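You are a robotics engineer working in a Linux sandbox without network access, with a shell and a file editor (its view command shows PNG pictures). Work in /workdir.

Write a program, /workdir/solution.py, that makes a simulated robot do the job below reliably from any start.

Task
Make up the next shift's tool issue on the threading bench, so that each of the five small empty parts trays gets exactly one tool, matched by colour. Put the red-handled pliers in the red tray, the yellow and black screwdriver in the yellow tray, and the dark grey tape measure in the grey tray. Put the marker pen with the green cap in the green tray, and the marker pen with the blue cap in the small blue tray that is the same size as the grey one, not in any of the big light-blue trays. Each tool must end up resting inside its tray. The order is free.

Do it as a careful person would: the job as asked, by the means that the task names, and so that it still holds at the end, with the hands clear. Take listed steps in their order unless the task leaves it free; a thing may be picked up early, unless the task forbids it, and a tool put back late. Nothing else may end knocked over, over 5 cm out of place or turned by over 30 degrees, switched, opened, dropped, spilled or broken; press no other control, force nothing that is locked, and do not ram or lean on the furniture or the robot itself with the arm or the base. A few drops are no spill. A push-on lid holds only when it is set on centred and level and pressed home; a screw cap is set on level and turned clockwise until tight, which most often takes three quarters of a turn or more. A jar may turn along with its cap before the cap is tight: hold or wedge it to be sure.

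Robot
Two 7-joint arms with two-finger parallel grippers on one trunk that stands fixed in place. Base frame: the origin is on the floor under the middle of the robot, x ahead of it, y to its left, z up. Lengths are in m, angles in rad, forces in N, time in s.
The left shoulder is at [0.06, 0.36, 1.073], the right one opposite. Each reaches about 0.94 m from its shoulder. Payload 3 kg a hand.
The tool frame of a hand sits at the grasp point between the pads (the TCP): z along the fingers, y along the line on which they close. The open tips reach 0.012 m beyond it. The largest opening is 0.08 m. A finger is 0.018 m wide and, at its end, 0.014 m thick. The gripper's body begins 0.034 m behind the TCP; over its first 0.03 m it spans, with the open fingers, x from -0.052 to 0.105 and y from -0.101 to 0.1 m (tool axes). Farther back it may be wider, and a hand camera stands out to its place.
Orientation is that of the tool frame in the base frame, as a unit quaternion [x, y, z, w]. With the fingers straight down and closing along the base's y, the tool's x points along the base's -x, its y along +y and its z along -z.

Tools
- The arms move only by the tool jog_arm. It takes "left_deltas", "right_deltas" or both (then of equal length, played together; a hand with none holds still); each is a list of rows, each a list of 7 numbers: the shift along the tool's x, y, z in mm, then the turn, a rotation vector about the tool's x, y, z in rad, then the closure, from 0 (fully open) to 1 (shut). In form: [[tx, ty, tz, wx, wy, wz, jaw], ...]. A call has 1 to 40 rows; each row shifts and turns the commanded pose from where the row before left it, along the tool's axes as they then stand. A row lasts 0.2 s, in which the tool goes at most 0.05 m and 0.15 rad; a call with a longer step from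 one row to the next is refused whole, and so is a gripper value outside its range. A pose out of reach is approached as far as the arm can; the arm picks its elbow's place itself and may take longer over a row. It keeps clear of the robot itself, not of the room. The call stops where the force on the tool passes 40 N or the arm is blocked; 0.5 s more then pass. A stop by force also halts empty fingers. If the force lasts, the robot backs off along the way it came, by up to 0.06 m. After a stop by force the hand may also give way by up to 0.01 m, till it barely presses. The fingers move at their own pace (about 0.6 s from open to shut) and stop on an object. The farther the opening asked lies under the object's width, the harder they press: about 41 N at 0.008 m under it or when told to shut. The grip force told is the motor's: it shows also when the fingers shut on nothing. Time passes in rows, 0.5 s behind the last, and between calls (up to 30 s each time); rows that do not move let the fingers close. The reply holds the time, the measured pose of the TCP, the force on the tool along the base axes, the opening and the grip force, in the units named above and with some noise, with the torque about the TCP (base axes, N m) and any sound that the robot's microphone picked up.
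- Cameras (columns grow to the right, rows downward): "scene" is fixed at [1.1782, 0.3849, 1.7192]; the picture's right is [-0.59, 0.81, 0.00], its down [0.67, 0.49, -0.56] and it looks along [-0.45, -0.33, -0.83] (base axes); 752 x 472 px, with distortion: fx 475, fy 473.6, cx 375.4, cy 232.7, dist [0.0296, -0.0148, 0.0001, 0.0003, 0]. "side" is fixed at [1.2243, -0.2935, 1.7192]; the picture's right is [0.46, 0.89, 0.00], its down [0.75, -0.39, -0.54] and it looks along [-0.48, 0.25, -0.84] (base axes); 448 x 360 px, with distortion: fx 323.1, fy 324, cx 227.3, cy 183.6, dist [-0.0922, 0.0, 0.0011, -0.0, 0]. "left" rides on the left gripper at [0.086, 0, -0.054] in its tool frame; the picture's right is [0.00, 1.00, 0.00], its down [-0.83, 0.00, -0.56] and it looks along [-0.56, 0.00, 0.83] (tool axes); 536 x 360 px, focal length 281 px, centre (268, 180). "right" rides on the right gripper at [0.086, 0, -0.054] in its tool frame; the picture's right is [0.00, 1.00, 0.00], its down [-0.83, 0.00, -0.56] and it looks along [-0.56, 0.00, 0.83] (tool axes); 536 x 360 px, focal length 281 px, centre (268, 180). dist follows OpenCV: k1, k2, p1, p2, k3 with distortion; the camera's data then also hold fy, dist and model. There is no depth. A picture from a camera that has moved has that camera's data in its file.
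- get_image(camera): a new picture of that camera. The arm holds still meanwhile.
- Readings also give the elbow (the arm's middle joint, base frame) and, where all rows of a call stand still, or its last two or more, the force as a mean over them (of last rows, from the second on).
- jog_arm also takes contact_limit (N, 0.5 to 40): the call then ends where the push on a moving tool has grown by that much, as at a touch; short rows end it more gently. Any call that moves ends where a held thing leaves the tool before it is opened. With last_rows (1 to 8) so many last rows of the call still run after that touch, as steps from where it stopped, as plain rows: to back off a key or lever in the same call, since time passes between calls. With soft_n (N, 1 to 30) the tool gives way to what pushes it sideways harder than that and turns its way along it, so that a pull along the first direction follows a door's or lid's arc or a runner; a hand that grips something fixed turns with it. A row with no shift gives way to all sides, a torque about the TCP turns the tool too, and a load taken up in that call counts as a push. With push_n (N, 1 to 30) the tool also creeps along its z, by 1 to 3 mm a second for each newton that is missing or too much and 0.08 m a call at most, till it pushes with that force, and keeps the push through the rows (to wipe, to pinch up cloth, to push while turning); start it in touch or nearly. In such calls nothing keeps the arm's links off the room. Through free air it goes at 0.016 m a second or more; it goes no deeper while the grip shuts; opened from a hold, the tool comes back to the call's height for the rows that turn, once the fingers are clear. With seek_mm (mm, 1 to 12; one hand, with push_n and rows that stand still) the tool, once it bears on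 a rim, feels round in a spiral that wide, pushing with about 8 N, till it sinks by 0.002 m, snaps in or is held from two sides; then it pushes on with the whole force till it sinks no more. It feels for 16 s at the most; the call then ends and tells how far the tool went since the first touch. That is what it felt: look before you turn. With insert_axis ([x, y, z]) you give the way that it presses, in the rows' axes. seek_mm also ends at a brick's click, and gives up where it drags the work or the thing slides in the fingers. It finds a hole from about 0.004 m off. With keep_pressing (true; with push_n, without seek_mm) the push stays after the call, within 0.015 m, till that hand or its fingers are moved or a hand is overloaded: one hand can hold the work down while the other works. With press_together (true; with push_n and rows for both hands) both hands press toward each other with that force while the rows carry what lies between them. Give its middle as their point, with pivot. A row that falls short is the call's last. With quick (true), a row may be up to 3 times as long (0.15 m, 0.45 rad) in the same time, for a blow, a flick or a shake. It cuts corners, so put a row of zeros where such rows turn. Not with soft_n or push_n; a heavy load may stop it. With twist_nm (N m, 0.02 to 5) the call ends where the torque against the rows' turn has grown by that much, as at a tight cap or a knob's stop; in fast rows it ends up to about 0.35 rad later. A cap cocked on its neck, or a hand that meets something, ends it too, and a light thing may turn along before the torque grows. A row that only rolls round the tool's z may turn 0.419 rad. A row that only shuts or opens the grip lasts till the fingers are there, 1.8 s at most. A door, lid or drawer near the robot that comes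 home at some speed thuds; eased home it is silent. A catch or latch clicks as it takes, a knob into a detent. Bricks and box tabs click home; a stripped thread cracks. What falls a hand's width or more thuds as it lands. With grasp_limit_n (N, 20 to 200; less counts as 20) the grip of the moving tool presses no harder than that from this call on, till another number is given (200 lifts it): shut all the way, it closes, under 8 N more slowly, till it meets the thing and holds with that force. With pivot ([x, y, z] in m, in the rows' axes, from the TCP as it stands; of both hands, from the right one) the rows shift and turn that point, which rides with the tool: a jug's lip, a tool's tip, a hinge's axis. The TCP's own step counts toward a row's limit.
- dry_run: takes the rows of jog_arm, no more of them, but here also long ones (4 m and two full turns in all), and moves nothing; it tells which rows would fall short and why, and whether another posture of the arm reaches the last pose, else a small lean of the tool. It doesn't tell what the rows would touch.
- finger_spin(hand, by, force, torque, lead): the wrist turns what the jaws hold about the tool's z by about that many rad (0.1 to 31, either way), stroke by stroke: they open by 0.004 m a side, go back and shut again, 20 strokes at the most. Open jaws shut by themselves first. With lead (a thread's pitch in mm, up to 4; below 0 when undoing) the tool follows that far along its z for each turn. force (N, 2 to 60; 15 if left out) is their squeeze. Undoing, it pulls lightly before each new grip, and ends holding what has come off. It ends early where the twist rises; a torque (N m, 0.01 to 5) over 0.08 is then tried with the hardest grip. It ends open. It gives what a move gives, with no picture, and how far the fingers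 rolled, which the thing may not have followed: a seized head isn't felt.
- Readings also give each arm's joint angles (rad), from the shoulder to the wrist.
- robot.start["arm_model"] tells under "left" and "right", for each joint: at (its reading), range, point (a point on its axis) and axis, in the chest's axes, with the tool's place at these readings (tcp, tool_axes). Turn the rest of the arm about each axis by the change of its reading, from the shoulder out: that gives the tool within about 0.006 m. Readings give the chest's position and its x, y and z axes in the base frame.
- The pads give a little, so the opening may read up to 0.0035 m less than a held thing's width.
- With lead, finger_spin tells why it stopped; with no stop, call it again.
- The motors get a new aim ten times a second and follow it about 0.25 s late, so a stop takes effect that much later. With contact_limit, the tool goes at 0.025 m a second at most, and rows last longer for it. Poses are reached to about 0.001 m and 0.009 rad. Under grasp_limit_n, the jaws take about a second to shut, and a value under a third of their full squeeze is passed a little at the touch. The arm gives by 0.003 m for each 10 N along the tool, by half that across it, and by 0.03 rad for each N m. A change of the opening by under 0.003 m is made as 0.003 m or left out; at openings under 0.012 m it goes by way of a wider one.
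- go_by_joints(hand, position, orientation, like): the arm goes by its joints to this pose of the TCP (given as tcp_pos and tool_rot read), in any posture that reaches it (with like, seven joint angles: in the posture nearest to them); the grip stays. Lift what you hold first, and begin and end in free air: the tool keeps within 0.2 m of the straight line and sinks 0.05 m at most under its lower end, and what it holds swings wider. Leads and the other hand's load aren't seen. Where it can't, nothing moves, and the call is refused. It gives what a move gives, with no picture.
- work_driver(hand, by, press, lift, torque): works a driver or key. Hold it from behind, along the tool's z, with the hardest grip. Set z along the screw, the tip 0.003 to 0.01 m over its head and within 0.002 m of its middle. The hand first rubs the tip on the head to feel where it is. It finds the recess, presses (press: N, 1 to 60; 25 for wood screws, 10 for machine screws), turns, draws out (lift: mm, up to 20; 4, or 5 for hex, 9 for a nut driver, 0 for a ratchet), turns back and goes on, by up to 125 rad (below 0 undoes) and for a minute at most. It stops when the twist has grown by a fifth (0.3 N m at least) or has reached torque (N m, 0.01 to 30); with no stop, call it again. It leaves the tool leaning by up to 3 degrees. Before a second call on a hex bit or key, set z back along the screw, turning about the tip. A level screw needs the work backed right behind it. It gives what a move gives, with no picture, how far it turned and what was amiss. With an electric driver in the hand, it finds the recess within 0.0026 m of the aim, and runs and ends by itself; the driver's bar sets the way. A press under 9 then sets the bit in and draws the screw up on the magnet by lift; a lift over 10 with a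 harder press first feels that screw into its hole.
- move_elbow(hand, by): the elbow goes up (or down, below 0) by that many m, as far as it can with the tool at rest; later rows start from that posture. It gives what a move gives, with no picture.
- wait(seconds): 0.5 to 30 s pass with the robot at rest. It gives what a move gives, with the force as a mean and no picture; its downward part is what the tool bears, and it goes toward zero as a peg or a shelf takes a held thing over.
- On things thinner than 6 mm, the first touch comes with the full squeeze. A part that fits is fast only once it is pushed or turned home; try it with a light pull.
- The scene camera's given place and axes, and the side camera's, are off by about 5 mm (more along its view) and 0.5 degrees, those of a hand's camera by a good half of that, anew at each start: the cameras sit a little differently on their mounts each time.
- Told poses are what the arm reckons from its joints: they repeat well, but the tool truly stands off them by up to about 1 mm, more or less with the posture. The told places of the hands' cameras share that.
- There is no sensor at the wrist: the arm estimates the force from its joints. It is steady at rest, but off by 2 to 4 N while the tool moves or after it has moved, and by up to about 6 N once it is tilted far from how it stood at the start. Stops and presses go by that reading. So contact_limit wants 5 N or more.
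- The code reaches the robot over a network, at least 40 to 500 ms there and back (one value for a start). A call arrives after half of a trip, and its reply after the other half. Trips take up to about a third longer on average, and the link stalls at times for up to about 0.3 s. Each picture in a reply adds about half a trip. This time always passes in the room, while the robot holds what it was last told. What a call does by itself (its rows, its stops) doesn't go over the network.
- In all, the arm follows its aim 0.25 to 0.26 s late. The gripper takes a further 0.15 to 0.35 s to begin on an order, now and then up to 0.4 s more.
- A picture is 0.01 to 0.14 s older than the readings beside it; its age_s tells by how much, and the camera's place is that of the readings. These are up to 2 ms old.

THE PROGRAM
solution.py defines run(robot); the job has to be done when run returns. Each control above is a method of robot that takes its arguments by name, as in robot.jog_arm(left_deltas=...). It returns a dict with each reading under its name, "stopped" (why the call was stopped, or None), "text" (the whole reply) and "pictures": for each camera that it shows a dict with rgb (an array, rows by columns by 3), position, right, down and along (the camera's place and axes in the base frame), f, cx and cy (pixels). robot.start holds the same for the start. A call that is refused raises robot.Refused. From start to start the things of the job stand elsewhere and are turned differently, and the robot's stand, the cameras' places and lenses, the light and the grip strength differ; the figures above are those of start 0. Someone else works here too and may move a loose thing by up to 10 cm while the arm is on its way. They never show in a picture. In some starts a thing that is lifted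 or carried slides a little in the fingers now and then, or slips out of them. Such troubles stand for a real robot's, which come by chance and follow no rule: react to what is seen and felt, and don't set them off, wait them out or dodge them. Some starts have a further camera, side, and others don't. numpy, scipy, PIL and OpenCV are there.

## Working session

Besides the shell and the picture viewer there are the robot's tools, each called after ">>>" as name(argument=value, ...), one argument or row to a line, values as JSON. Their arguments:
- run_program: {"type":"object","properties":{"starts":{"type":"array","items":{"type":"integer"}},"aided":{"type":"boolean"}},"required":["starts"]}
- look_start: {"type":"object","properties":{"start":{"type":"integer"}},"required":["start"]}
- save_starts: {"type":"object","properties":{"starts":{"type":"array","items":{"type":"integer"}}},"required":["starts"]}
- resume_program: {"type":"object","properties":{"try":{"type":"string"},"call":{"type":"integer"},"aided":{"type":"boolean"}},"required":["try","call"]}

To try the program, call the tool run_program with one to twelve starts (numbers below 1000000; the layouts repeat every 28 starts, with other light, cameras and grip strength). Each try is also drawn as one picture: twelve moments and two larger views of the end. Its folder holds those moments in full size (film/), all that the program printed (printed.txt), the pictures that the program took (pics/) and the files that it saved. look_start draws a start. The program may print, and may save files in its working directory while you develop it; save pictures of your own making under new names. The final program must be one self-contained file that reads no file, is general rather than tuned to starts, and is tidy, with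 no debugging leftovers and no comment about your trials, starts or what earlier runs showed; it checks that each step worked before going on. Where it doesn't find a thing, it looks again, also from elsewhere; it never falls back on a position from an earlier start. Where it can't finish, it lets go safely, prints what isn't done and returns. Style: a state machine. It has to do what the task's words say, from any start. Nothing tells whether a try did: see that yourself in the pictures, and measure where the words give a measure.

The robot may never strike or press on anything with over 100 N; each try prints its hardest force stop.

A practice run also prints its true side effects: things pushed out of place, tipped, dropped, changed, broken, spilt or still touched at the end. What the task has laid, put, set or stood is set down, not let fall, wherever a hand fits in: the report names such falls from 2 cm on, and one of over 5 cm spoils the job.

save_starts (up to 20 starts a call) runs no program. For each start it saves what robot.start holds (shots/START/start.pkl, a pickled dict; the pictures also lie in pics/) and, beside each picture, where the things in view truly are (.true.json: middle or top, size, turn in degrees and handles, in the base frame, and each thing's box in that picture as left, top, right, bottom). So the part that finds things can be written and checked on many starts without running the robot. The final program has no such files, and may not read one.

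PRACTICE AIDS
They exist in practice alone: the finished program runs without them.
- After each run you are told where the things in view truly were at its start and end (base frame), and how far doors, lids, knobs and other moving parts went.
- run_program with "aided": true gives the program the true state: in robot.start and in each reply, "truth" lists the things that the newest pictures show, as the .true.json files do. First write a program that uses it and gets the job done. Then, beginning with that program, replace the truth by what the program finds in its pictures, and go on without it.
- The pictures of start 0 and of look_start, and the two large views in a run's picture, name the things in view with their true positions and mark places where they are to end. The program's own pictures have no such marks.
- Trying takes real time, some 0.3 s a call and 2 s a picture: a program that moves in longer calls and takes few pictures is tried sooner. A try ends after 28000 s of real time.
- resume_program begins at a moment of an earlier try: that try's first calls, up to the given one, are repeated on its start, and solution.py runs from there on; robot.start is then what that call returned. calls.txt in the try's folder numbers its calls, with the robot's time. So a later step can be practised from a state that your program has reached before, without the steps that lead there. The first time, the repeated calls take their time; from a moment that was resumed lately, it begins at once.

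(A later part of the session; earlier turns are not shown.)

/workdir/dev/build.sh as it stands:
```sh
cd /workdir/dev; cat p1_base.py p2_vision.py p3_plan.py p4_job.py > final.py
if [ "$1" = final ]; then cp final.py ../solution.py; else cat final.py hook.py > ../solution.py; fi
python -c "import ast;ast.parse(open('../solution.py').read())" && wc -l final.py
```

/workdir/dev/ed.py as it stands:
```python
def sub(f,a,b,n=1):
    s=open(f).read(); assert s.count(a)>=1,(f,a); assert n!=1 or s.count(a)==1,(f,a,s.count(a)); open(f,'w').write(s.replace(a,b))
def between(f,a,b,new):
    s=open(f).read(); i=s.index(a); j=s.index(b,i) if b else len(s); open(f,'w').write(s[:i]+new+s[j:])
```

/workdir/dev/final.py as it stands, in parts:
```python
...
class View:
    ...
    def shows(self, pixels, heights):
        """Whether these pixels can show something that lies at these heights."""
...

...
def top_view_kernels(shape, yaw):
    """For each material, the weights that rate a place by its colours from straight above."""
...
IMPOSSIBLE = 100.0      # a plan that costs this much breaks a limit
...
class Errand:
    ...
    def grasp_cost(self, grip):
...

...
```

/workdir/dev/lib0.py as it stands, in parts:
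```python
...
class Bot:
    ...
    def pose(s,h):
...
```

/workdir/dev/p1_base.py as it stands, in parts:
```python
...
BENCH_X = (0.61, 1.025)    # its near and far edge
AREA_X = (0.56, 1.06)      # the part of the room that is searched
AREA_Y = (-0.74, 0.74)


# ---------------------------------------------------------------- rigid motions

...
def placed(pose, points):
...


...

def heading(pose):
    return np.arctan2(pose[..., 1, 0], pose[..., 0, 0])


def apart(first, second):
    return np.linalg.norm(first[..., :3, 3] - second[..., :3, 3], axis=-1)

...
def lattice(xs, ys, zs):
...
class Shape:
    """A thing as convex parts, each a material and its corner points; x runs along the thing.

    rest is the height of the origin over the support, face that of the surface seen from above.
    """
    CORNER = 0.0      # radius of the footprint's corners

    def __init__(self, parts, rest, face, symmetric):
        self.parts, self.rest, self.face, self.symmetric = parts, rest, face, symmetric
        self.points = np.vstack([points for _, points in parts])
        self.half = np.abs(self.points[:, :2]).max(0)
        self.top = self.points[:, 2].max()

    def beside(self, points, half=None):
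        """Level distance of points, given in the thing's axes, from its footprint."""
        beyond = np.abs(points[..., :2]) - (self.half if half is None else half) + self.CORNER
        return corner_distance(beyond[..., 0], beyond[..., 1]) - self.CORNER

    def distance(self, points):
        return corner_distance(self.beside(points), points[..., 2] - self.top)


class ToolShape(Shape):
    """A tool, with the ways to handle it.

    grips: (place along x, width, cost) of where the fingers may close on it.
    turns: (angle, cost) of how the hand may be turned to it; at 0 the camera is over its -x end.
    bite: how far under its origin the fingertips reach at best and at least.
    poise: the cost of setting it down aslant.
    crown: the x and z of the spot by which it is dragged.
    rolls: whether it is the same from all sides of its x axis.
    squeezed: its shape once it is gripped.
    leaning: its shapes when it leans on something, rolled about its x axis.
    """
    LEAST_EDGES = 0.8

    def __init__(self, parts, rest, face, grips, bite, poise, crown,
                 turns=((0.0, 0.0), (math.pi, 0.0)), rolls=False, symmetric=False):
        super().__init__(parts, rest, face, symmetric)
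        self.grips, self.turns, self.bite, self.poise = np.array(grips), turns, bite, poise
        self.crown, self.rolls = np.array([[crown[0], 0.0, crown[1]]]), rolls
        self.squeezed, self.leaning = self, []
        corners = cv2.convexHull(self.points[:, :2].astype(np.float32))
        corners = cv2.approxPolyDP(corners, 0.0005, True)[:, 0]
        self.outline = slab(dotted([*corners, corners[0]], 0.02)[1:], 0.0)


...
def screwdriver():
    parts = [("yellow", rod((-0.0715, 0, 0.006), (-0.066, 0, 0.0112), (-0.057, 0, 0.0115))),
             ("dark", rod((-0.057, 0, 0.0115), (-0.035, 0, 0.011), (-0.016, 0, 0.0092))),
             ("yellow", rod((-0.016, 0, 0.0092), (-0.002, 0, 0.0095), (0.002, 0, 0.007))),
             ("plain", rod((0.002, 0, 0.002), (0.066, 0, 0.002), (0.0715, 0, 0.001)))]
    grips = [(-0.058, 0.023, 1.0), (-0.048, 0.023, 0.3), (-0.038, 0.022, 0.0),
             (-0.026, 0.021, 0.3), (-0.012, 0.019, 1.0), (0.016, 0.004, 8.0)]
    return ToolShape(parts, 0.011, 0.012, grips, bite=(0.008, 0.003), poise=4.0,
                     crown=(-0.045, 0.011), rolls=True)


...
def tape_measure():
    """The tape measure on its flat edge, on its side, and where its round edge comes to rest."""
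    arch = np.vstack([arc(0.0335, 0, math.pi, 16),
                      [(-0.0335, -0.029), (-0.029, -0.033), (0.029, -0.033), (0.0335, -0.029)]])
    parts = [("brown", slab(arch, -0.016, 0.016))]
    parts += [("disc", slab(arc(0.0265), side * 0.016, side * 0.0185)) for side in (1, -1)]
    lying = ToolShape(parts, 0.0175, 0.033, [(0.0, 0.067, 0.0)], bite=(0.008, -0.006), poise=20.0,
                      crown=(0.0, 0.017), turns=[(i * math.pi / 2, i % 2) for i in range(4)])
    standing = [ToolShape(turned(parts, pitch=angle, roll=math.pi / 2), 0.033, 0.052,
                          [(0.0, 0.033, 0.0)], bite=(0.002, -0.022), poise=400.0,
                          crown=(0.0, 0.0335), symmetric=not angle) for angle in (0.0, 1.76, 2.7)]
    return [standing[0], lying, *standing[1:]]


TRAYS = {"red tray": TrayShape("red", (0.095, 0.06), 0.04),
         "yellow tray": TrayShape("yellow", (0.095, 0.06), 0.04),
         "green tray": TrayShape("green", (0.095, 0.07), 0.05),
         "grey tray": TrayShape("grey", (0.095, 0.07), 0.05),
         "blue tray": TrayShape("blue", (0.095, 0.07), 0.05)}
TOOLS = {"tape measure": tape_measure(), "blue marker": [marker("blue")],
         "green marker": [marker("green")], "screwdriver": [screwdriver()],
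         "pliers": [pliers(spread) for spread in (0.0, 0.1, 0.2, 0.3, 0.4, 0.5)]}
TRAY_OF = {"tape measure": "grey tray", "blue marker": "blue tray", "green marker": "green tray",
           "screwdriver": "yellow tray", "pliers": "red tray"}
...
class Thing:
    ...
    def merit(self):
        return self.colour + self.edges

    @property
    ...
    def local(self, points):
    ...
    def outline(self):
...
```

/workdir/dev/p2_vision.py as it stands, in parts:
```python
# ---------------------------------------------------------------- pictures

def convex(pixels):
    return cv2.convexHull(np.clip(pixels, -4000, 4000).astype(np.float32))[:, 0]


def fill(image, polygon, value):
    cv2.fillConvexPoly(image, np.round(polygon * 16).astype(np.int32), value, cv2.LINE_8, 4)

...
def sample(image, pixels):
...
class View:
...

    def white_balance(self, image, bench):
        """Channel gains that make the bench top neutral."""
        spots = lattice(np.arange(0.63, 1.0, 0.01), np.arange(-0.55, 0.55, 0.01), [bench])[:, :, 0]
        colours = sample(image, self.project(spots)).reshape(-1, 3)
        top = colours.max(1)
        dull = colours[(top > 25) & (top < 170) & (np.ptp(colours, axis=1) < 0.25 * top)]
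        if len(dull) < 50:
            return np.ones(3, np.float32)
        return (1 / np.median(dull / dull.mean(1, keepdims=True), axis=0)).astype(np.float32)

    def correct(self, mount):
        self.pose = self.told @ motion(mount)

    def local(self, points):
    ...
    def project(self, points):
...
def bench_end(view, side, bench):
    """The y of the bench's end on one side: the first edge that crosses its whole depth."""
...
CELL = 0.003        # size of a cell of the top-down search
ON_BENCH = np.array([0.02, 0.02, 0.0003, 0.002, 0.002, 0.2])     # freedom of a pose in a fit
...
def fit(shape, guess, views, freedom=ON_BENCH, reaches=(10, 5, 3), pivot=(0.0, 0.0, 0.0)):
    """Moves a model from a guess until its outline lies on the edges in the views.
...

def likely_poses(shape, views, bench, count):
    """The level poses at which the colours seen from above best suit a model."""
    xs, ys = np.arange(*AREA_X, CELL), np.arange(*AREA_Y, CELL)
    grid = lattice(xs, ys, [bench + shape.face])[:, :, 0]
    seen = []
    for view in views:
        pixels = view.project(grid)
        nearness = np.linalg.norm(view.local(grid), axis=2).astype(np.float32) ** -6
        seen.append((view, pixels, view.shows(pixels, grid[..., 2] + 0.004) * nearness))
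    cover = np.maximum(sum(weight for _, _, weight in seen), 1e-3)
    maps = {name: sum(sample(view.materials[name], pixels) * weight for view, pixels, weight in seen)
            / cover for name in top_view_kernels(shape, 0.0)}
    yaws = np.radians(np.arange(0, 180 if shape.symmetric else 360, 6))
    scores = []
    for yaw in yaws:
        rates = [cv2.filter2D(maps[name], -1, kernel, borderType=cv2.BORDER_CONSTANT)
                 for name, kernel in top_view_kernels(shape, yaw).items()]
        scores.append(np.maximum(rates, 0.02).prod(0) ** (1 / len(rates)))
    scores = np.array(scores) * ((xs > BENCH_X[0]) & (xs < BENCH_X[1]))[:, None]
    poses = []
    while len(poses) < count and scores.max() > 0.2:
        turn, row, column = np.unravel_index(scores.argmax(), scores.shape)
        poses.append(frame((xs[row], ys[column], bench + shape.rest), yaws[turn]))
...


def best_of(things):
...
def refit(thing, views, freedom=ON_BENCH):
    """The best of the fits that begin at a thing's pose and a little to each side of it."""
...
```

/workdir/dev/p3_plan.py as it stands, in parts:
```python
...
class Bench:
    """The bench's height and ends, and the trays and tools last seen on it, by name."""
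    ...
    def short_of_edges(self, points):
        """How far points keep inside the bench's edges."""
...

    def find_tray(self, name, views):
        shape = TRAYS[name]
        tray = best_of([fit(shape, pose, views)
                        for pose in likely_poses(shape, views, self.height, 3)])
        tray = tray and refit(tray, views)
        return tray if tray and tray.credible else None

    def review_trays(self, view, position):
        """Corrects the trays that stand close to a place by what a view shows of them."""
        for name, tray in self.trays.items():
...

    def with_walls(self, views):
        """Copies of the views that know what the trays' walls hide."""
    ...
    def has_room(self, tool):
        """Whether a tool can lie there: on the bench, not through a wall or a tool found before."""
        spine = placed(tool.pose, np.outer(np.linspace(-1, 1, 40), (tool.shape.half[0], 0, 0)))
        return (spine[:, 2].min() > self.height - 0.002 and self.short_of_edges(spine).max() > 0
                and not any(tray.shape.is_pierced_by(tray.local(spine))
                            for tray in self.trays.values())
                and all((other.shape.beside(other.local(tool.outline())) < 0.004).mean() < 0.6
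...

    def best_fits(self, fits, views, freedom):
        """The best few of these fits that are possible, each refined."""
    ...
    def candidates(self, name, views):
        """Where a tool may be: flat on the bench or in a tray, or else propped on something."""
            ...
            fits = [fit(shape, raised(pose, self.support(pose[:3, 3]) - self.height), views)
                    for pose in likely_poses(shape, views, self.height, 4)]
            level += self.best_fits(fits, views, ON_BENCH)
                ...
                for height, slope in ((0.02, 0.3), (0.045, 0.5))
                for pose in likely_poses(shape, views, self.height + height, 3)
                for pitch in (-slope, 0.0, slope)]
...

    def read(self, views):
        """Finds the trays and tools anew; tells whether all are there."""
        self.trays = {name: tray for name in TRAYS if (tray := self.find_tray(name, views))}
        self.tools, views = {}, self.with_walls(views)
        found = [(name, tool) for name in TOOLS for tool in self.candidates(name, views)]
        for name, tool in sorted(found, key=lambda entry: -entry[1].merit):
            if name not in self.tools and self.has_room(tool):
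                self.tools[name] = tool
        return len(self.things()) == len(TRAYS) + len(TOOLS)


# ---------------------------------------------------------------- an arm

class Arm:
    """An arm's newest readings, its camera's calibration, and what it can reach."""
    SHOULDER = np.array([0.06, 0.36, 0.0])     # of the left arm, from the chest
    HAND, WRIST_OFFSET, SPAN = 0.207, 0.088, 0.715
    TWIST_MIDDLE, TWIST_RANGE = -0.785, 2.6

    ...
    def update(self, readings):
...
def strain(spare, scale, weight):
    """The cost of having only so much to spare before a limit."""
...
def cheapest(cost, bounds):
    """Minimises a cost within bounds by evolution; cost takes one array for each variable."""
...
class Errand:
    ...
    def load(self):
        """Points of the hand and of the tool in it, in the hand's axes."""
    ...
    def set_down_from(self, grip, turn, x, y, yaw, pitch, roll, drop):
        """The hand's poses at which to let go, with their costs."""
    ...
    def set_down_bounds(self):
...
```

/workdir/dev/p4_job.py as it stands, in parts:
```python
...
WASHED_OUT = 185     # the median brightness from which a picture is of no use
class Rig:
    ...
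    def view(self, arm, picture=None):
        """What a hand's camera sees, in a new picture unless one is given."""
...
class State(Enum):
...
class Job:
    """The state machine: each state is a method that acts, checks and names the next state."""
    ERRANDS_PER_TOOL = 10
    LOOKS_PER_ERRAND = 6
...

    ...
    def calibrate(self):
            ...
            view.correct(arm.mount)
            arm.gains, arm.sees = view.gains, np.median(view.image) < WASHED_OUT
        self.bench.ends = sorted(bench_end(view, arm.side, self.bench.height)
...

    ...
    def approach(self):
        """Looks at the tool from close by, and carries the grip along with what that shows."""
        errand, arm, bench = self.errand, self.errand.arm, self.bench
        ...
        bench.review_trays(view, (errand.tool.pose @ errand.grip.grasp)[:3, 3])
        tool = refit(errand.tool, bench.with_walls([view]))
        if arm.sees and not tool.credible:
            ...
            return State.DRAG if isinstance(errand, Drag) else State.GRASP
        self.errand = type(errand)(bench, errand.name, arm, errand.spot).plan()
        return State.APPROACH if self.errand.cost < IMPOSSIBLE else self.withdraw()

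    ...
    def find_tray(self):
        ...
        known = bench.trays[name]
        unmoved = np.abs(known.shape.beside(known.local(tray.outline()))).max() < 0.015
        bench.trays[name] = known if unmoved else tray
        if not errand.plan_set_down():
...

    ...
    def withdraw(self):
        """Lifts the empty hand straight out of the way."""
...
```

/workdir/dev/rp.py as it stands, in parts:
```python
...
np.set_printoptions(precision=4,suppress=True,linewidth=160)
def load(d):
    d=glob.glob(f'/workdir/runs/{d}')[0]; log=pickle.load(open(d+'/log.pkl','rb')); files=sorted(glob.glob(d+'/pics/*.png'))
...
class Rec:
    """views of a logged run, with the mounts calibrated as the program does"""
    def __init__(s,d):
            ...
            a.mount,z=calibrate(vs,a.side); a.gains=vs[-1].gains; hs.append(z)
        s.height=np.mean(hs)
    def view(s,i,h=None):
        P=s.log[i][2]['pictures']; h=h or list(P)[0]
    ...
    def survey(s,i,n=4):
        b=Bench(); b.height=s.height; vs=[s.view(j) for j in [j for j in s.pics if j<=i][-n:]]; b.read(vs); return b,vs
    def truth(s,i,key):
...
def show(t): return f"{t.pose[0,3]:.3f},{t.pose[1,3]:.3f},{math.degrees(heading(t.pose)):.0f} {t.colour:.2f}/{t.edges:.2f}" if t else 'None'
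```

```bash
cd /workdir/dev; cat d9.py; python d9.py 023_start133 p | tail -30; ls ../runs/023_start133/pics | head -30
```

```text
import pickle,glob,sys,re,numpy as np
# per drop: where it truly landed, and what happened to that tool afterwards
KEY={'tape measure':6,'blue marker':8,'green marker':4,'screwdriver':2,'pliers':0}
for d in sorted(glob.glob('/workdir/runs/'+sys.argv[1])):
    L=pickle.load(open(d+'/log.pkl','rb')); S=pickle.load(open(d+'/states.pkl','rb')); T=[l for l in open(d+'/trace.txt') if l.startswith('[')]
    print('==',d.split('/')[-1])
    hist={}
    for s,l in zip(S,T):
        if s[1]=='SURVEY' and s[3]:
            n=s[3]['name']; tr=L[s[0]][2]['truth']; t=[t for t in tr if t['name'][:4]==dict(t='tape',b='mark',g='mark',s='cros',p='plie')[n[0]]]
            t=t[-1 if n[0]=='b' else 0] if t else None; f=s[5].get(n)
            hist.setdefault(n,[]).append(f"->{t and (t['centre'],t['yaw'],t['tilt'])} seen {f and (np.round(f[0][:3,3],3).tolist(),round(f[1],2),round(f[2],2))}".replace(' ',''))
        if s[1]=='CHOOSE' and s[2]=='APPROACH': hist.setdefault(s[3]['name'],[]).append('\n     '+f"[{s[0]}] "+' '.join(l.split('cost')[1].split()[:1])+(' DRAG' if 'DRAG' in l else '' if 'spot None' in l else ' RELAY'))
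        if s[1] in('GRASP','LIFT','CARRY','LOWER','APPROACH') and s[2] in('SURVEY','RELEASE'): hist[s[3]['name']].append(s[1][:3])
    for n in sys.argv[2:]:
        for k in hist:
            if k[0]==n: print(' ',k,' '.join(hist[k][:24]))
== 023_start133
  pliers 
     [116] 5.5 LOW ->([0.826,-0.321,0.777],156.0,12)seen([0.822,-0.327,0.778],0.61,0.98) 
     [178] 19.9 LIF ->([0.8,-0.31,0.781],154.0,15)seen([0.792,-0.315,0.783],0.58,0.93) 
     [196] 18.1 GRA ->([0.799,-0.311,0.78],156.0,15)seenNone
000_left.json
000_left.png
000_right.json
000_right.png
000_scene.json
000_scene.png
000_side.json
000_side.png
002_left.json
002_left.png
003_right.json
003_right.png
006_left.json
006_left.png
007_right.json
007_right.png
009_left.json
009_left.png
010_right.json
010_right.png
013_left.json
013_left.png
014_right.json
014_right.png
016_left.json
016_left.png
019_left.json
019_left.png
021_left.json
021_left.png
```

```bash
cd /workdir/dev; cat > d15.py <<'E'
import glob,re,sys
# every grasp that held, with what came of it
for d in sorted(glob.glob('/workdir/runs/'+sys.argv[1])):
    try: T=open(d+'/trace.txt').read().split('\n')
    except: continue
    out=[];cur=None
    for i,l in enumerate(T):
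        if 'CHOOSE>APPROACH' in l: m=re.search(r'APPROACH (\w\w).* (left|right) cost (\S+) .* at (\S+) lean (\d+)',l); cur=m and m.groups()
        if 'GRASP>LIFT' in l and cur:
            rest=[];
            for x in T[i+1:]:
                if 'RELEASE>' in x: break
                rest.append(x)
            r=' '.join(rest); g=re.search(r'gap (\S+) F (\S+)',l).groups()
            res='DROP' if 'DROPPED' in r else 'ok' if 'LOWER>RELEASE' in r else 'SLIP'+''.join(re.findall(r'row (\d+).*?held thing',r)[:1])+('L' if 'LIFT>RELEASE' in r else 'C')
            out.append((cur,g,res))
    sl=sum(o[2][0]=='S' for o in out)
    if sl: print(d[14:],out[0][1][1],' | '.join(f"{c[0]}{' '+c[3]+' '+c[4]+' '+g[0][3:] if c[0]=='pl' else ''} {r}" for c,g,r in out))
E
python d15.py '0[012]*'
```

```text
015_start108 29.4 ta SLIP9L | bl ok | sc ok | ta ok | gr ok | pl 0.015 23 470 SLIP22C
015_start110 33.2 ta ok | bl ok | sc ok | gr ok | pl 0.007 12 472 SLIP8L | pl -0.003 26 482 SLIP7L | pl 0.007 16 474 ok
015_start113 27.8 ta ok | bl ok | gr SLIP9L | sc ok | pl 0.012 8 474 ok | gr ok
015_start114 30.1 ta ok | bl SLIP12L | gr ok | sc ok | pl 0.012 12 474 ok | bl SLIP5L | bl SLIP7L | bl SLIP8L | bl ok
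015_start116 35.1 ta ok | bl SLIP8L | sc ok | gr ok | pl 0.011 4 473 SLIP9L | bl SLIP7L | bl ok | pl 0.009 6 472 ok
015_start5 35.1 ta SLIP8L | bl ok | gr ok | sc ok | ta ok | pl 0.013 12 473 ok
016_start120 42.5 ta DROP | bl DROP | gr SLIP11L | sc DROP | pl 0.011 6 474 DROP | bl ok | gr DROP | sc ok | pl 0.011 7 467 ok | gr ok
016_start122 35.8 ta DROP | bl DROP | gr SLIP4L | sc DROP | pl 0.010 1 474 SLIP8L | bl ok | gr DROP | pl 0.011 4 472 DROP | gr ok | pl 0.001 3 483 SLIP10L | pl 0.011 3 470 ok
016_start123 28.9 ta DROP | bl DROP | gr SLIP6L | pl 0.015 25 472 DROP | ta ok | bl ok | gr DROP | sc DROP | ta ok | gr SLIP7L | sc SLIP4L | gr ok | sc ok
016_start127 31.2 ta DROP | bl DROP | gr SLIP8L | sc DROP | bl ok | gr DROP | sc ok | gr ok | pl -0.050 30 542 DROP
017_start129 34.0 ta DROP | bl DROP | sc DROP | pl -0.002 22 484 DROP | gr DROP | sc ok | pl -0.012 6 546 SLIPC | bl ok | gr ok | gr ok | pl -0.011 2 494 ok
017_start130 42.5 ta DROP | bl DROP | sc DROP | sc ok | gr DROP | pl 0.014 18 473 DROP | pl 0.054 25 249 SLIPC | pl 0.014 20 470 ok | gr ok | gr ok | bl ok | bl ok | ta ok | ta ok
017_start132 26.1 ta DROP | bl DROP | gr DROP | sc DROP | pl 0.012 9 476 DROP | sc ok | pl -0.039 15 538 ok | ta SLIPC | bl SLIPC | ta ok | bl ok | gr ok | gr ok
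023_start108 29.6 ta ok | bl ok | gr ok | sc ok | pl 0.016 28 461 SLIP7L | pl 0.016 30 461 SLIP7L | pl 0.014 22 461 SLIP8L | pl 0.016 30 459 SLIP7L | pl 0.016 28 455 SLIP6C | pl -0.002 21 484 ok
023_start133 31.2 ta ok | bl ok | gr SLIP4L | sc ok | pl 0.011 4 473 ok | gr ok | pl 0.050 7 229 SLIP8L
023_start310 27.1 ta SLIP5C | bl ok | gr ok | sc ok | pl 0.012 10 473 ok | ta ok
023_start352 39.8 ta ok | bl SLIP8L | gr ok | pl 0.013 15 472 ok | bl ok | sc ok
023_start377 30.1 ta ok | bl ok | gr SLIP4L | pl 0.011 3 474 SLIP4C | gr ok | pl 0.010 1 475 ok
```

```bash
cd /workdir/dev; mkdir -p old; cp p?_*.py old/; python - <<'E'
from ed import *
sub('p1_base.py','''AREA_X = (0.56, 1.06)      # the part of the room that is searched
AREA_Y = (-0.74, 0.74)
''','')
sub('p1_base.py','''             (-0.026, 0.021, 0.3), (-0.012, 0.019, 1.0), (0.016, 0.004, 8.0)]''','''             (-0.026, 0.021, 0.3), (-0.012, 0.019, 1.0)]''')
sub('p1_base.py','''        self.squeezed, self.leaning = self, []
''','''        self.balance = np.array([[self.grips[self.grips[:, 2].argmin(), 0], 0.0, 0.0]])
        self.squeezed, self.leaning = self, []
''')
sub('p1_base.py','''    grips: (place along x, width, cost) of where the fingers may close on it.
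''','''    grips: (place along x, width, cost) of where the fingers may close; it balances at the best.
''')
between('p2_vision.py','    def white_balance','    def correct','''    def white_balance(self, image, bench):
        """Channel gains that make the bench top neutral and about equally bright in all views."""
        spots = lattice(np.arange(0.63, 1.0, 0.01), np.arange(-0.55, 0.55, 0.01), [bench])[:, :, 0]
        colours = sample(image, self.project(spots)).reshape(-1, 3)
        top = colours.max(1)
        dull = colours[(top > 25) & (top < 190) & (np.ptp(colours, axis=1) < 0.3 * top)]
        if len(dull) < 50:
            return np.ones(3, np.float32)
        levels = dull.mean(1, keepdims=True)
        exposure = max(BENCH_LEVEL / np.median(levels), 0.85)    # clipped whites are to stay bright
        return (exposure / np.median(dull / levels, axis=0)).astype(np.float32)

''')
sub('p2_vision.py','''# ---------------------------------------------------------------- pictures

''','''

# ---------------------------------------------------------------- pictures

BENCH_LEVEL = 98    # the brightness of the bench top that the material maps expect


''')
between('p2_vision.py','def likely_poses','    grid = lattice(xs, ys, [bench + shape.face])','''def likely_poses(shape, views, bench, ends, count):
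    """The level poses on the bench at which the colours seen from above best suit a model."""
    xs, ys = (np.arange(low - 0.05, high + 0.05, CELL) for low, high in (BENCH_X, ends))
''')
sub('p2_vision.py','''    scores = np.array(scores) * ((xs > BENCH_X[0]) & (xs < BENCH_X[1]))[:, None]
''','''    scores = np.array(scores) * np.outer((xs > BENCH_X[0]) & (xs < BENCH_X[1]),
                                         (ys > ends[0]) & (ys < ends[1]))
''')
between('p3_plan.py','    def find_tray','    def review_trays','''    def find_tray(self, name, views):
        """The best match of a tray in the views, tried also where it was last seen."""
        poses = likely_poses(TRAYS[name], views, self.height, self.ends, 3)
        poses += [self.trays[name].pose] if name in self.trays else []
        tray = best_of([fit(TRAYS[name], pose, views) for pose in poses])
        tray = tray and refit(tray, views)
        return tray if tray and tray.credible else None

''')
sub('p3_plan.py','''        return (spine[:, 2].min() > self.height - 0.002 and self.short_of_edges(spine).max() > 0
''','''        return (spine[:, 2].min() > self.height - 0.002
                and self.short_of_edges(placed(tool.pose, tool.shape.balance))[0] > -0.01
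''')
sub('p3_plan.py','likely_poses(shape, views, self.height, 4)]','likely_poses(shape, views, self.height, self.ends, 5)]')
sub('p3_plan.py','likely_poses(shape, views, self.height + height, 3)','likely_poses(shape, views, self.height + height, self.ends, 3)')
between('p3_plan.py','    def read(self','# ------','''    def read(self, views):
        """Finds the trays and tools anew, also where they were; tells whether all were found.

        A tray that is not found stays on the map, so that the hands keep clear of it.
        """
        trays = {name: tray for name in TRAYS if (tray := self.find_tray(name, views))}
        self.trays.update(trays)
        last_seen, self.tools, views = self.tools, {}, self.with_walls(views)
        found = [(name, tool) for name in TOOLS for tool in self.candidates(name, views)]
        found += [(name, tool) for name, last in last_seen.items()
                  for tool in self.best_fits([fit(last.shape, last.pose, views)], views, ON_BENCH)]
        for name, tool in sorted(found, key=lambda entry: -entry[1].merit):
            if name not in self.tools and self.has_room(tool):
                self.tools[name] = tool
        return len(trays) == len(TRAYS) and len(self.tools) == len(TOOLS)


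''')
sub('p4_job.py','''        unmoved = np.abs(known.shape.beside(known.local(tray.outline()))).max() < 0.015
''','''        unmoved = apart(known.pose, tray.pose) < 0.025
''')
sub('p4_job.py','ERRANDS_PER_TOOL = 10','ERRANDS_PER_TOOL = 14')
sub('p4_job.py','np.median(view.image) < WASHED_OUT','np.median(view.image / view.gains) < WASHED_OUT')
sub('rp.py',"        s.height=np.mean(hs)\n","        s.height=np.mean(hs); s.ends=sorted(bench_end(s.view(max(i for i in s.pics if h in s.log[i][2]['pictures'] and i<=12),h),a.side,s.height) for h,a in s.arms.items())\n")
sub('rp.py',"b=Bench(); b.height=s.height; vs","b=Bench(); b.height=s.height; b.ends=s.ends; vs")
E
sh build.sh; cat > t_reg.py <<'E'
exec(open('/workdir/dev/rp.py').read())
# replays every survey and close look of logged runs through the present vision, against the truth
cv2.setNumThreads(1)
KEY={'tape measure':'tape','screwdriver':'screw','pliers':'pliers'}
for d in sys.argv[1:]:
    try: R=Rec(d)
    except Exception as e: print(d,'no rec',e); continue
    S=pickle.load(open(f'/workdir/runs/{d}/states.pkl','rb')); b=Bench(); b.height=R.height; b.ends=R.ends; prev=0; notes=[]; mer={}; n=0; t0=time.time()
    for s in S:
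        if s[1]=='SURVEY':
            idx=[j for j in R.pics if prev<j<=s[0]]; ok=b.read([R.view(j) for j in idx[:4]]); n+=1
            if not ok: notes.append(f"[{s[0]}] missing {[k for k in [*TRAYS,*TOOLS] if k not in b.trays and k not in b.tools]} (then {len(idx)} pics,{[k for k in TOOLS if k not in s[5]]})")
            for name,t in {**b.trays,**b.tools}.items():
                T=R.truth(s[0],'parts tray' if name in TRAYS else KEY.get(name,'marker')) or []
                e=min([np.linalg.norm((np.array(x['centre'])-t.pose[:3,3])[:2]) for x in T],default=9)
                mer.setdefault(name,[]).append(t.merit)
                if e>(.011 if name=='pliers' else .006): notes.append(f"[{s[0]}] {name} off {1000*e:.0f} {show(t)}")
        if s[1]=='APPROACH' and s[3] and s[3]['name'] in b.tools and s[0] in R.pics:
            t=refit(b.tools[s[3]['name']],b.with_walls([R.view(s[0])]))
            if t.credible!=(s[2]!='SURVEY'): notes.append(f"[{s[0]}] look {s[3]['name']} {show(t)} then {s[2]}")
        if s[1]=='ALIGN' and s[3]:
            t=refit(b.trays[TRAY_OF[s[3]['name']]],[R.view(s[0])])
            if t.merit<1.5: notes.append(f"[{s[0]}] align {s[3]['name']} {show(t)} then {s[2]}")
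        prev=s[0]
    print(d,n,f'{time.time()-t0:.0f}s',np.round(R.ends,2),' '.join(f'{k[:4]}{min(v):.2f}' for k,v in mer.items()),*notes,sep='\n   ' if 0 else ' ; ',flush=True)
E
export OMP_NUM_THREADS=1; (python t_reg.py 023_start377 023_start352 > /tmp/r1.txt 2>&1 &  python t_reg.py 023_start311 023_start310 > /tmp/r2.txt 2>&1; wait); cat /tmp/r1.txt /tmp/r2.txt
```

```text
1514 final.py
023_start377 ; 17 ; 162s ; [-0.57  0.68] ; red 1.52 yell1.55 gree1.72 grey1.58 blue1.82 gree1.60 blue1.64 plie1.61 tape1.53 scre1.42 ; [20] look tape measure 0.660,0.243,155 0.65/0.79 then GRASP ; [28] align tape measure 0.881,0.210,-0 0.46/0.82 then LOWER ; [123] align pliers 0.836,-0.375,96 0.52/0.92 then LOWER ; [189] look screwdriver 0.681,-0.059,118 0.48/0.96 then SURVEY
023_start352 ; 8 ; 67s ; [-0.62  0.63] ; red 1.62 yell1.70 gree1.61 grey1.63 blue1.56 blue1.65 gree1.60 plie1.59 scre1.54 tape1.58 ; [28] align tape measure 0.880,0.161,0 0.44/0.85 then LOWER
023_start311 ; 15 ; 383s ; [-0.62  0.63] ; red 1.66 yell1.77 gree1.67 grey1.59 blue1.60 blue1.63 gree1.57 plie1.56 scre1.50 tape1.51 ; [20] look tape measure 0.633,0.222,118 0.60/0.91 then SURVEY ; [71] look tape measure 0.633,0.222,119 0.60/0.92 then SURVEY ; [80] look tape measure 0.633,0.222,118 0.59/0.91 then SURVEY ; [96] align tape measure 0.880,0.159,0 0.45/0.83 then FIND_TRAY ; [102] align tape measure 0.879,0.159,-0 0.51/0.97 then FIND_TRAY ; [108] align tape measure 0.880,0.159,-0 0.50/0.88 then FIND_TRAY ; [114] align tape measure 0.879,0.158,-0 0.47/0.87 then FIND_TRAY ; [120] align tape measure 0.880,0.159,-0 0.55/0.88 then LOWER
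023_start310 ; 7 ; 121s ; [-0.57  0.68] ; red 1.67 yell1.80 gree1.75 grey1.60 blue1.70 gree1.60 blue1.61 plie1.57 scre1.57 tape1.50 ; [128] align tape measure 0.880,0.211,-0 0.62/0.84 then LOWER
```

```bash
cd /workdir/dev; cat > d16.py <<'E'
exec(open('/workdir/dev/rp.py').read())
cv2.setNumThreads(1)
# merits of the tape's variants in the first survey and in the first close look at it
for d in sys.argv[1:]:
    try: R=Rec(d)
    except Exception as e: continue
    S=pickle.load(open(f'/workdir/runs/{d}/states.pkl','rb')); b=Bench(); b.height=R.height; b.ends=R.ends
    s=next(s for s in S if s[1]=='SURVEY'); vs=[R.view(j) for j in R.pics if 12<j<=s[0]][:4]
    b.trays={n:x for n in TRAYS if (x:=b.find_tray(n,vs))}; vs=b.with_walls(vs); out=[]
    a=next(s for s in S if s[1]=='APPROACH' and s[3]['name']=='tape measure'); v=b.with_walls([R.view(max(j for j in R.pics if j<=a[0]))])
    for sh in TOOLS['tape measure']:
        f=best_of(b.best_fits([fit(sh,p,vs) for p in likely_poses(sh,vs,b.height,b.ends,5)],vs,ON_BENCH))
        g=f and refit(f,v); out.append(f"{f.colour:.2f}/{f.edges:.2f}>{g.colour:.2f}/{g.edges:.2f}" if f else '-')
    print(d,*out,flush=True)
E
export OMP_NUM_THREADS=1; L=$(ls ../runs | grep -E '^(014|015|023)'); (python d16.py $(echo "$L" | awk 'NR%2') > /tmp/r1.txt 2>&1 &  python d16.py $(echo "$L" | awk 'NR%2==0') > /tmp/r2.txt 2>&1; wait); cat /tmp/r1.txt /tmp/r2.txt
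```

```text
014_start100 0.59/0.94>0.67/0.93 - - -
014_start102 0.59/0.98>0.66/0.96 - - -
014_start104 0.58/0.93>0.60/0.95 - 0.59/0.92>0.12/0.84 0.51/0.84>0.11/0.70
014_start106 0.61/0.98>0.63/0.97 - 0.43/0.93>0.61/0.77 -
014_start108 0.56/0.98>0.74/0.94 - 0.57/0.96>0.70/0.89 -
014_start115 0.58/0.97>0.63/0.99 - 0.61/0.95>0.13/0.85 0.52/0.89>0.16/0.75
015_start101 0.64/0.97>0.67/0.93 - 0.48/0.95>0.70/0.88 -
015_start110 0.57/0.98>0.70/0.98 - 0.44/0.93>0.25/0.87 -
015_start112 0.55/0.95>0.67/0.96 - 0.57/0.92>0.66/0.93 0.50/0.82>0.13/0.77
015_start114 0.58/0.99>0.67/0.93 - 0.58/0.97>0.14/0.77 -
015_start117 0.66/1.00>0.67/0.94 - 0.48/0.95>0.54/0.50 -
015_start5 0.64/0.95>0.68/0.96 - 0.50/0.90>0.14/0.80 -
023_start108 0.55/0.98>0.64/0.96 - 0.57/0.96>0.64/0.93 -
023_start310 0.58/0.96>0.66/0.94 - 0.55/0.93>0.14/0.80 -
023_start352 0.60/0.99>0.67/0.96 - 0.41/0.95>0.65/0.83 -
014_start101 0.61/0.96>0.67/0.93 - 0.49/0.94>0.71/0.89 -
014_start103 0.46/0.96>0.65/0.94 - - -
014_start105 0.39/0.92>0.70/0.91 - 0.42/0.94>0.33/0.79 -
014_start107 0.63/0.96>0.67/0.92 - 0.38/0.93>0.66/0.90 -
014_start109 0.59/0.96>0.81/0.97 - 0.54/0.94>0.66/0.94 0.46/0.91>0.41/0.75
014_start5 0.63/0.96>0.68/0.95 - 0.50/0.94>0.14/0.82 -
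015_start108 0.55/0.98>0.74/0.92 - 0.57/0.97>0.69/0.90 -
015_start111 0.55/0.97>0.69/0.99 - 0.43/0.90>0.13/0.82 -
015_start113 0.53/0.94>0.64/0.92 - 0.53/0.91>0.14/0.75 -
015_start116 0.49/0.96>0.58/0.88 - 0.58/0.93>0.13/0.84 -
015_start118 0.57/0.96>0.80/0.95 - 0.55/0.92>0.69/0.86 -
015_start9 0.61/0.97>0.67/0.95 - 0.41/0.93>0.66/0.85 -
023_start133 0.53/0.98>0.67/0.98 - 0.45/0.96>0.19/0.80 -
023_start311 0.55/0.97>0.60/0.91 - 0.58/0.94>0.13/0.83 0.50/0.89>0.48/0.46
023_start377 0.54/0.96>0.67/0.95 - 0.57/0.95>0.65/0.79 -
```

```bash
cd /workdir/dev; python - <<'E'
from ed import *
sub('p1_base.py','''    CORNER = 0.0      # radius of the footprint's corners
''','''    CORNER = 0.0      # radius of the footprint's corners
    rarity = 0.0      # how much better than a usual shape this one has to match a picture
''')
sub('p1_base.py','''    return [standing[0], lying, *standing[1:]]
''','''    for shape in standing[1:]:
        shape.rarity = 0.1
    return [standing[0], lying, *standing[1:]]
''')
sub('p1_base.py','''        return self.colour + self.edges
''','''        return self.colour + self.edges - self.shape.rarity
''')
between('p4_job.py','''        tool = refit(errand.tool, bench.with_walls([view]))''','''        self.errand = type(errand)''','''        views = bench.with_walls([view])
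        tool = refit(errand.tool, views)
        if tool.credible or not arm.sees:
            errand.tool = bench.tools[errand.name] = tool
            if errand.grasp_cost(errand.grip) < IMPOSSIBLE:
                return State.DRAG if isinstance(errand, Drag) else State.GRASP
        else:
            del bench.tools[errand.name]
            tool = best_of(bench.candidates(errand.name, views))
            if not tool or tool.shape not in TOOLS[errand.name]:
                return self.withdraw()
            bench.tools[errand.name] = tool
''')
sub('p4_job.py','''"""Looks at the tool from close by, and carries the grip along with what that shows."""''','''"""Looks at the tool from close by; plans anew if the grip no longer suits what it shows."""''')
E
sh build.sh; sed -n '/def approach/,/def drag/p' p4_job.py; awk 'length>100{print FILENAME": "FNR": "length}' final.py
```

```text
1523 final.py
    def approach(self):
        """Looks at the tool from close by; plans anew if the grip no longer suits what it shows."""
        errand, arm, bench = self.errand, self.errand.arm, self.bench
        arm.opening = errand.grip.opening
        lookout = errand.tool.pose @ errand.grip.grasp @ LOOK_BACK
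        self.looks += 1
        if self.looks > self.LOOKS_PER_ERRAND or not self.rig.move({arm: [lookout]}):
            return self.withdraw()
        view = self.rig.view(arm)
        bench.review_trays(view, (errand.tool.pose @ errand.grip.grasp)[:3, 3])
        views = bench.with_walls([view])
        tool = refit(errand.tool, views)
        if tool.credible or not arm.sees:
            errand.tool = bench.tools[errand.name] = tool
            if errand.grasp_cost(errand.grip) < IMPOSSIBLE:
                return State.DRAG if isinstance(errand, Drag) else State.GRASP
        else:
            del bench.tools[errand.name]
            tool = best_of(bench.candidates(errand.name, views))
            if not tool or tool.shape not in TOOLS[errand.name]:
                return self.withdraw()
            bench.tools[errand.name] = tool
        self.errand = type(errand)(bench, errand.name, arm, errand.spot).plan()
        return State.APPROACH if self.errand.cost < IMPOSSIBLE else self.withdraw()

    def drag(self):
final.py: 331: 101
final.py: 650: 101
final.py: 698: 101
final.py: 908: 102
final.py: 1087: 104
final.py: 1115: 101
final.py: 1350: 101
```

```bash
cd /workdir/dev; for n in 331 650 698 908 1087 1115 1350; do sed -n "${n}p" final.py; done; python -m pyflakes final.py 2>&1 | head; python -m pycodestyle --max-line-length=100 final.py 2>&1 | head -20; python - <<'E'
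import ast,re
src=open('/workdir/dev/final.py').read(); t=ast.parse(src)
names=set()
for n in ast.walk(t):
    if isinstance(n,(ast.FunctionDef,ast.ClassDef)): names.add(n.name)
    if isinstance(n,ast.Name) and isinstance(n.ctx,ast.Store): names.add(n.id)
    if isinstance(n,ast.Attribute) and isinstance(n.ctx,ast.Store): names.add(n.attr)
print([n for n in names if len(re.findall(r'\b'+n+r'\b',src))<2])
E
```

```text
    """Points under the hand, in the tool's axes, with fingers at each opening (or array of such)."""
        offsets = np.arange(-1.5, 1.6, 0.5) if reach is None else np.arange(-reach, reach + 0.1, 0.5)
    maps = {name: sum(sample(view.materials[name], pixels) * weight for view, pixels, weight in seen)
        count = math.ceil(max(apart(start, end) / pace, np.linalg.norm((last - first)[3:]) / turn, 1))
        cost = ((fall / 0.008) ** 2 + shape.poise * (aslant ** 2).sum(0) + strain(0.04 - fall, 0.003, 5)
            values, total = cheapest(lambda *values: self.set_down_from(self.grip, turn, *values)[1],
            content = any(errand.cost < self.GOOD_PLAN and errand.name != name for errand in errands)
python3.13: No module named pyflakes
python3.13: No module named pycodestyle
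['approach', 'align', 'heading', 'drag', 'choose', 'release', 'lift', 'divert', 'carry', 'finish']
```

```bash
cd /workdir/dev; python - <<'E'
from ed import *
sub('p1_base.py','''def heading(pose):
    return np.arctan2(pose[..., 1, 0], pose[..., 0, 0])


''','')
sub('hook.py','_L=[]\n','_L=[]\ndef heading(p): return np.arctan2(p[...,1,0],p[...,0,0])\n')
sub('rp.py','def load(d):','def heading(p): return np.arctan2(p[...,1,0],p[...,0,0])\ndef load(d):')
sub('p1_base.py','''"""Points under the hand, in the tool's axes, with fingers at each opening (or array of such)."""''','''"""Points under the hand, in its axes, with fingers at each opening (or array of such)."""''')
sub('p2_vision.py','''        offsets = np.arange(-1.5, 1.6, 0.5) if reach is None else np.arange(-reach, reach + 0.1, 0.5)
''','''        span = reach or 1.5
        offsets = np.arange(-span, span + 0.1, 0.5)
''')
sub('p2_vision.py','''    maps = {name: sum(sample(view.materials[name], pixels) * weight for view, pixels, weight in seen)
            / cover for name in top_view_kernels(shape, 0.0)}
''','''    maps = {name: sum(sample(view.materials[name], pixels) * weight / cover
                      for view, pixels, weight in seen) for name in top_view_kernels(shape, 0.0)}
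''')
sub('p3_plan.py','''        count = math.ceil(max(apart(start, end) / pace, np.linalg.norm((last - first)[3:]) / turn, 1))
''','''        angle = np.linalg.norm((last - first)[3:])
        count = math.ceil(max(apart(start, end) / pace, angle / turn, 1))
''')
sub('p3_plan.py','''        cost = ((fall / 0.008) ** 2 + shape.poise * (aslant ** 2).sum(0) + strain(0.04 - fall, 0.003, 5)
                + strain(self.room''','''        cost = ((fall / 0.008) ** 2 + strain(0.04 - fall, 0.003, 5)
                + shape.poise * (aslant ** 2).sum(0)
                + strain(self.room''')
sub('p3_plan.py','''            values, total = cheapest(lambda *values: self.set_down_from(self.grip, turn, *values)[1],
                                     self.set_down_bounds())
''','''            values, total = cheapest(
                lambda *values: self.set_down_from(self.grip, turn, *values)[1],
                self.set_down_bounds())
''')
sub('p4_job.py','''            content = any(errand.cost < self.GOOD_PLAN and errand.name != name for errand in errands)
''','''            content = any(other.cost < self.GOOD_PLAN and other.name != name for other in errands)
''')
E
sh build.sh; awk 'length>100{print FILENAME": "FNR": "length}' final.py; grep -n -B3 -A1 '^# -----' final.py | head -80; OMP_NUM_THREADS=1 python t_reg.py 023_start352
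```

```text
1523 final.py
21-BENCH_X = (0.61, 1.025)    # its near and far edge
22-
23-
24:# ---------------------------------------------------------------- rigid motions
25-
--
83-DOWN = frame(pitch=math.pi)    # fingers straight down, camera on the robot's side
84-
85-
86:# ---------------------------------------------------------------- models of the things
87-
--
305-        return placed(self.pose, self.shape.outline)
306-
307-
308:# ---------------------------------------------------------------- the gripper's solid
309-
--
332-
333-
334-
335:# ---------------------------------------------------------------- pictures
336-
--
472-        return [entry[1:] for entry in sorted(found, key=lambda entry: -entry[0])]
473-
474-
475:# ---------------------------------------------------------------- camera calibration
476-
--
546-    return ys[1 + np.argmax(steps > 0.5 * steps.max())]
547-
548-
549:# ---------------------------------------------------------------- finding things
550-
--
722-    return max(fits, key=lambda found: found.merit - 4 * apart(found.pose, thing.pose))
723-
724-
725:# ---------------------------------------------------------------- what is known of the bench
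726-
--
843-        return len(trays) == len(TRAYS) and len(self.tools) == len(TOOLS)
844-
845-
846:# ---------------------------------------------------------------- an arm
847-
--
918-        return np.r_[1000 * step[:3], step[3:], 1 - self.opening / MAX_OPENING].tolist()
919-
920-
921:# ---------------------------------------------------------------- planning
922-
--
1164-        return self
1165-
1166-
1167:# ---------------------------------------------------------------- the robot
1168-
--
1264-        return views
1265-
1266-
1267:# ---------------------------------------------------------------- the job
1268-
023_start352 ; 8 ; 69s ; [-0.62  0.63] ; red 1.62 yell1.70 gree1.61 grey1.63 blue1.56 blue1.65 gree1.60 plie1.59 scre1.54 tape1.58 ; [28] align tape measure 0.880,0.161,0 0.44/0.85 then LOWER
```

```bash
cd /workdir/dev; python - <<'E'
s=open('p1_base.py').read().rstrip('\n')+'\n'; open('p1_base.py','w').write(s)
E
sh build.sh; sed -n 329,336p final.py
```

```text
1521 final.py
    fingers = [finger_points(opening, side) for opening in openings for side in (1, -1)]
    return np.concatenate([*fingers, palm], -2)


# ---------------------------------------------------------------- pictures

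BENCH_LEVEL = 98    # the brightness of the bench top that the material maps expect
```

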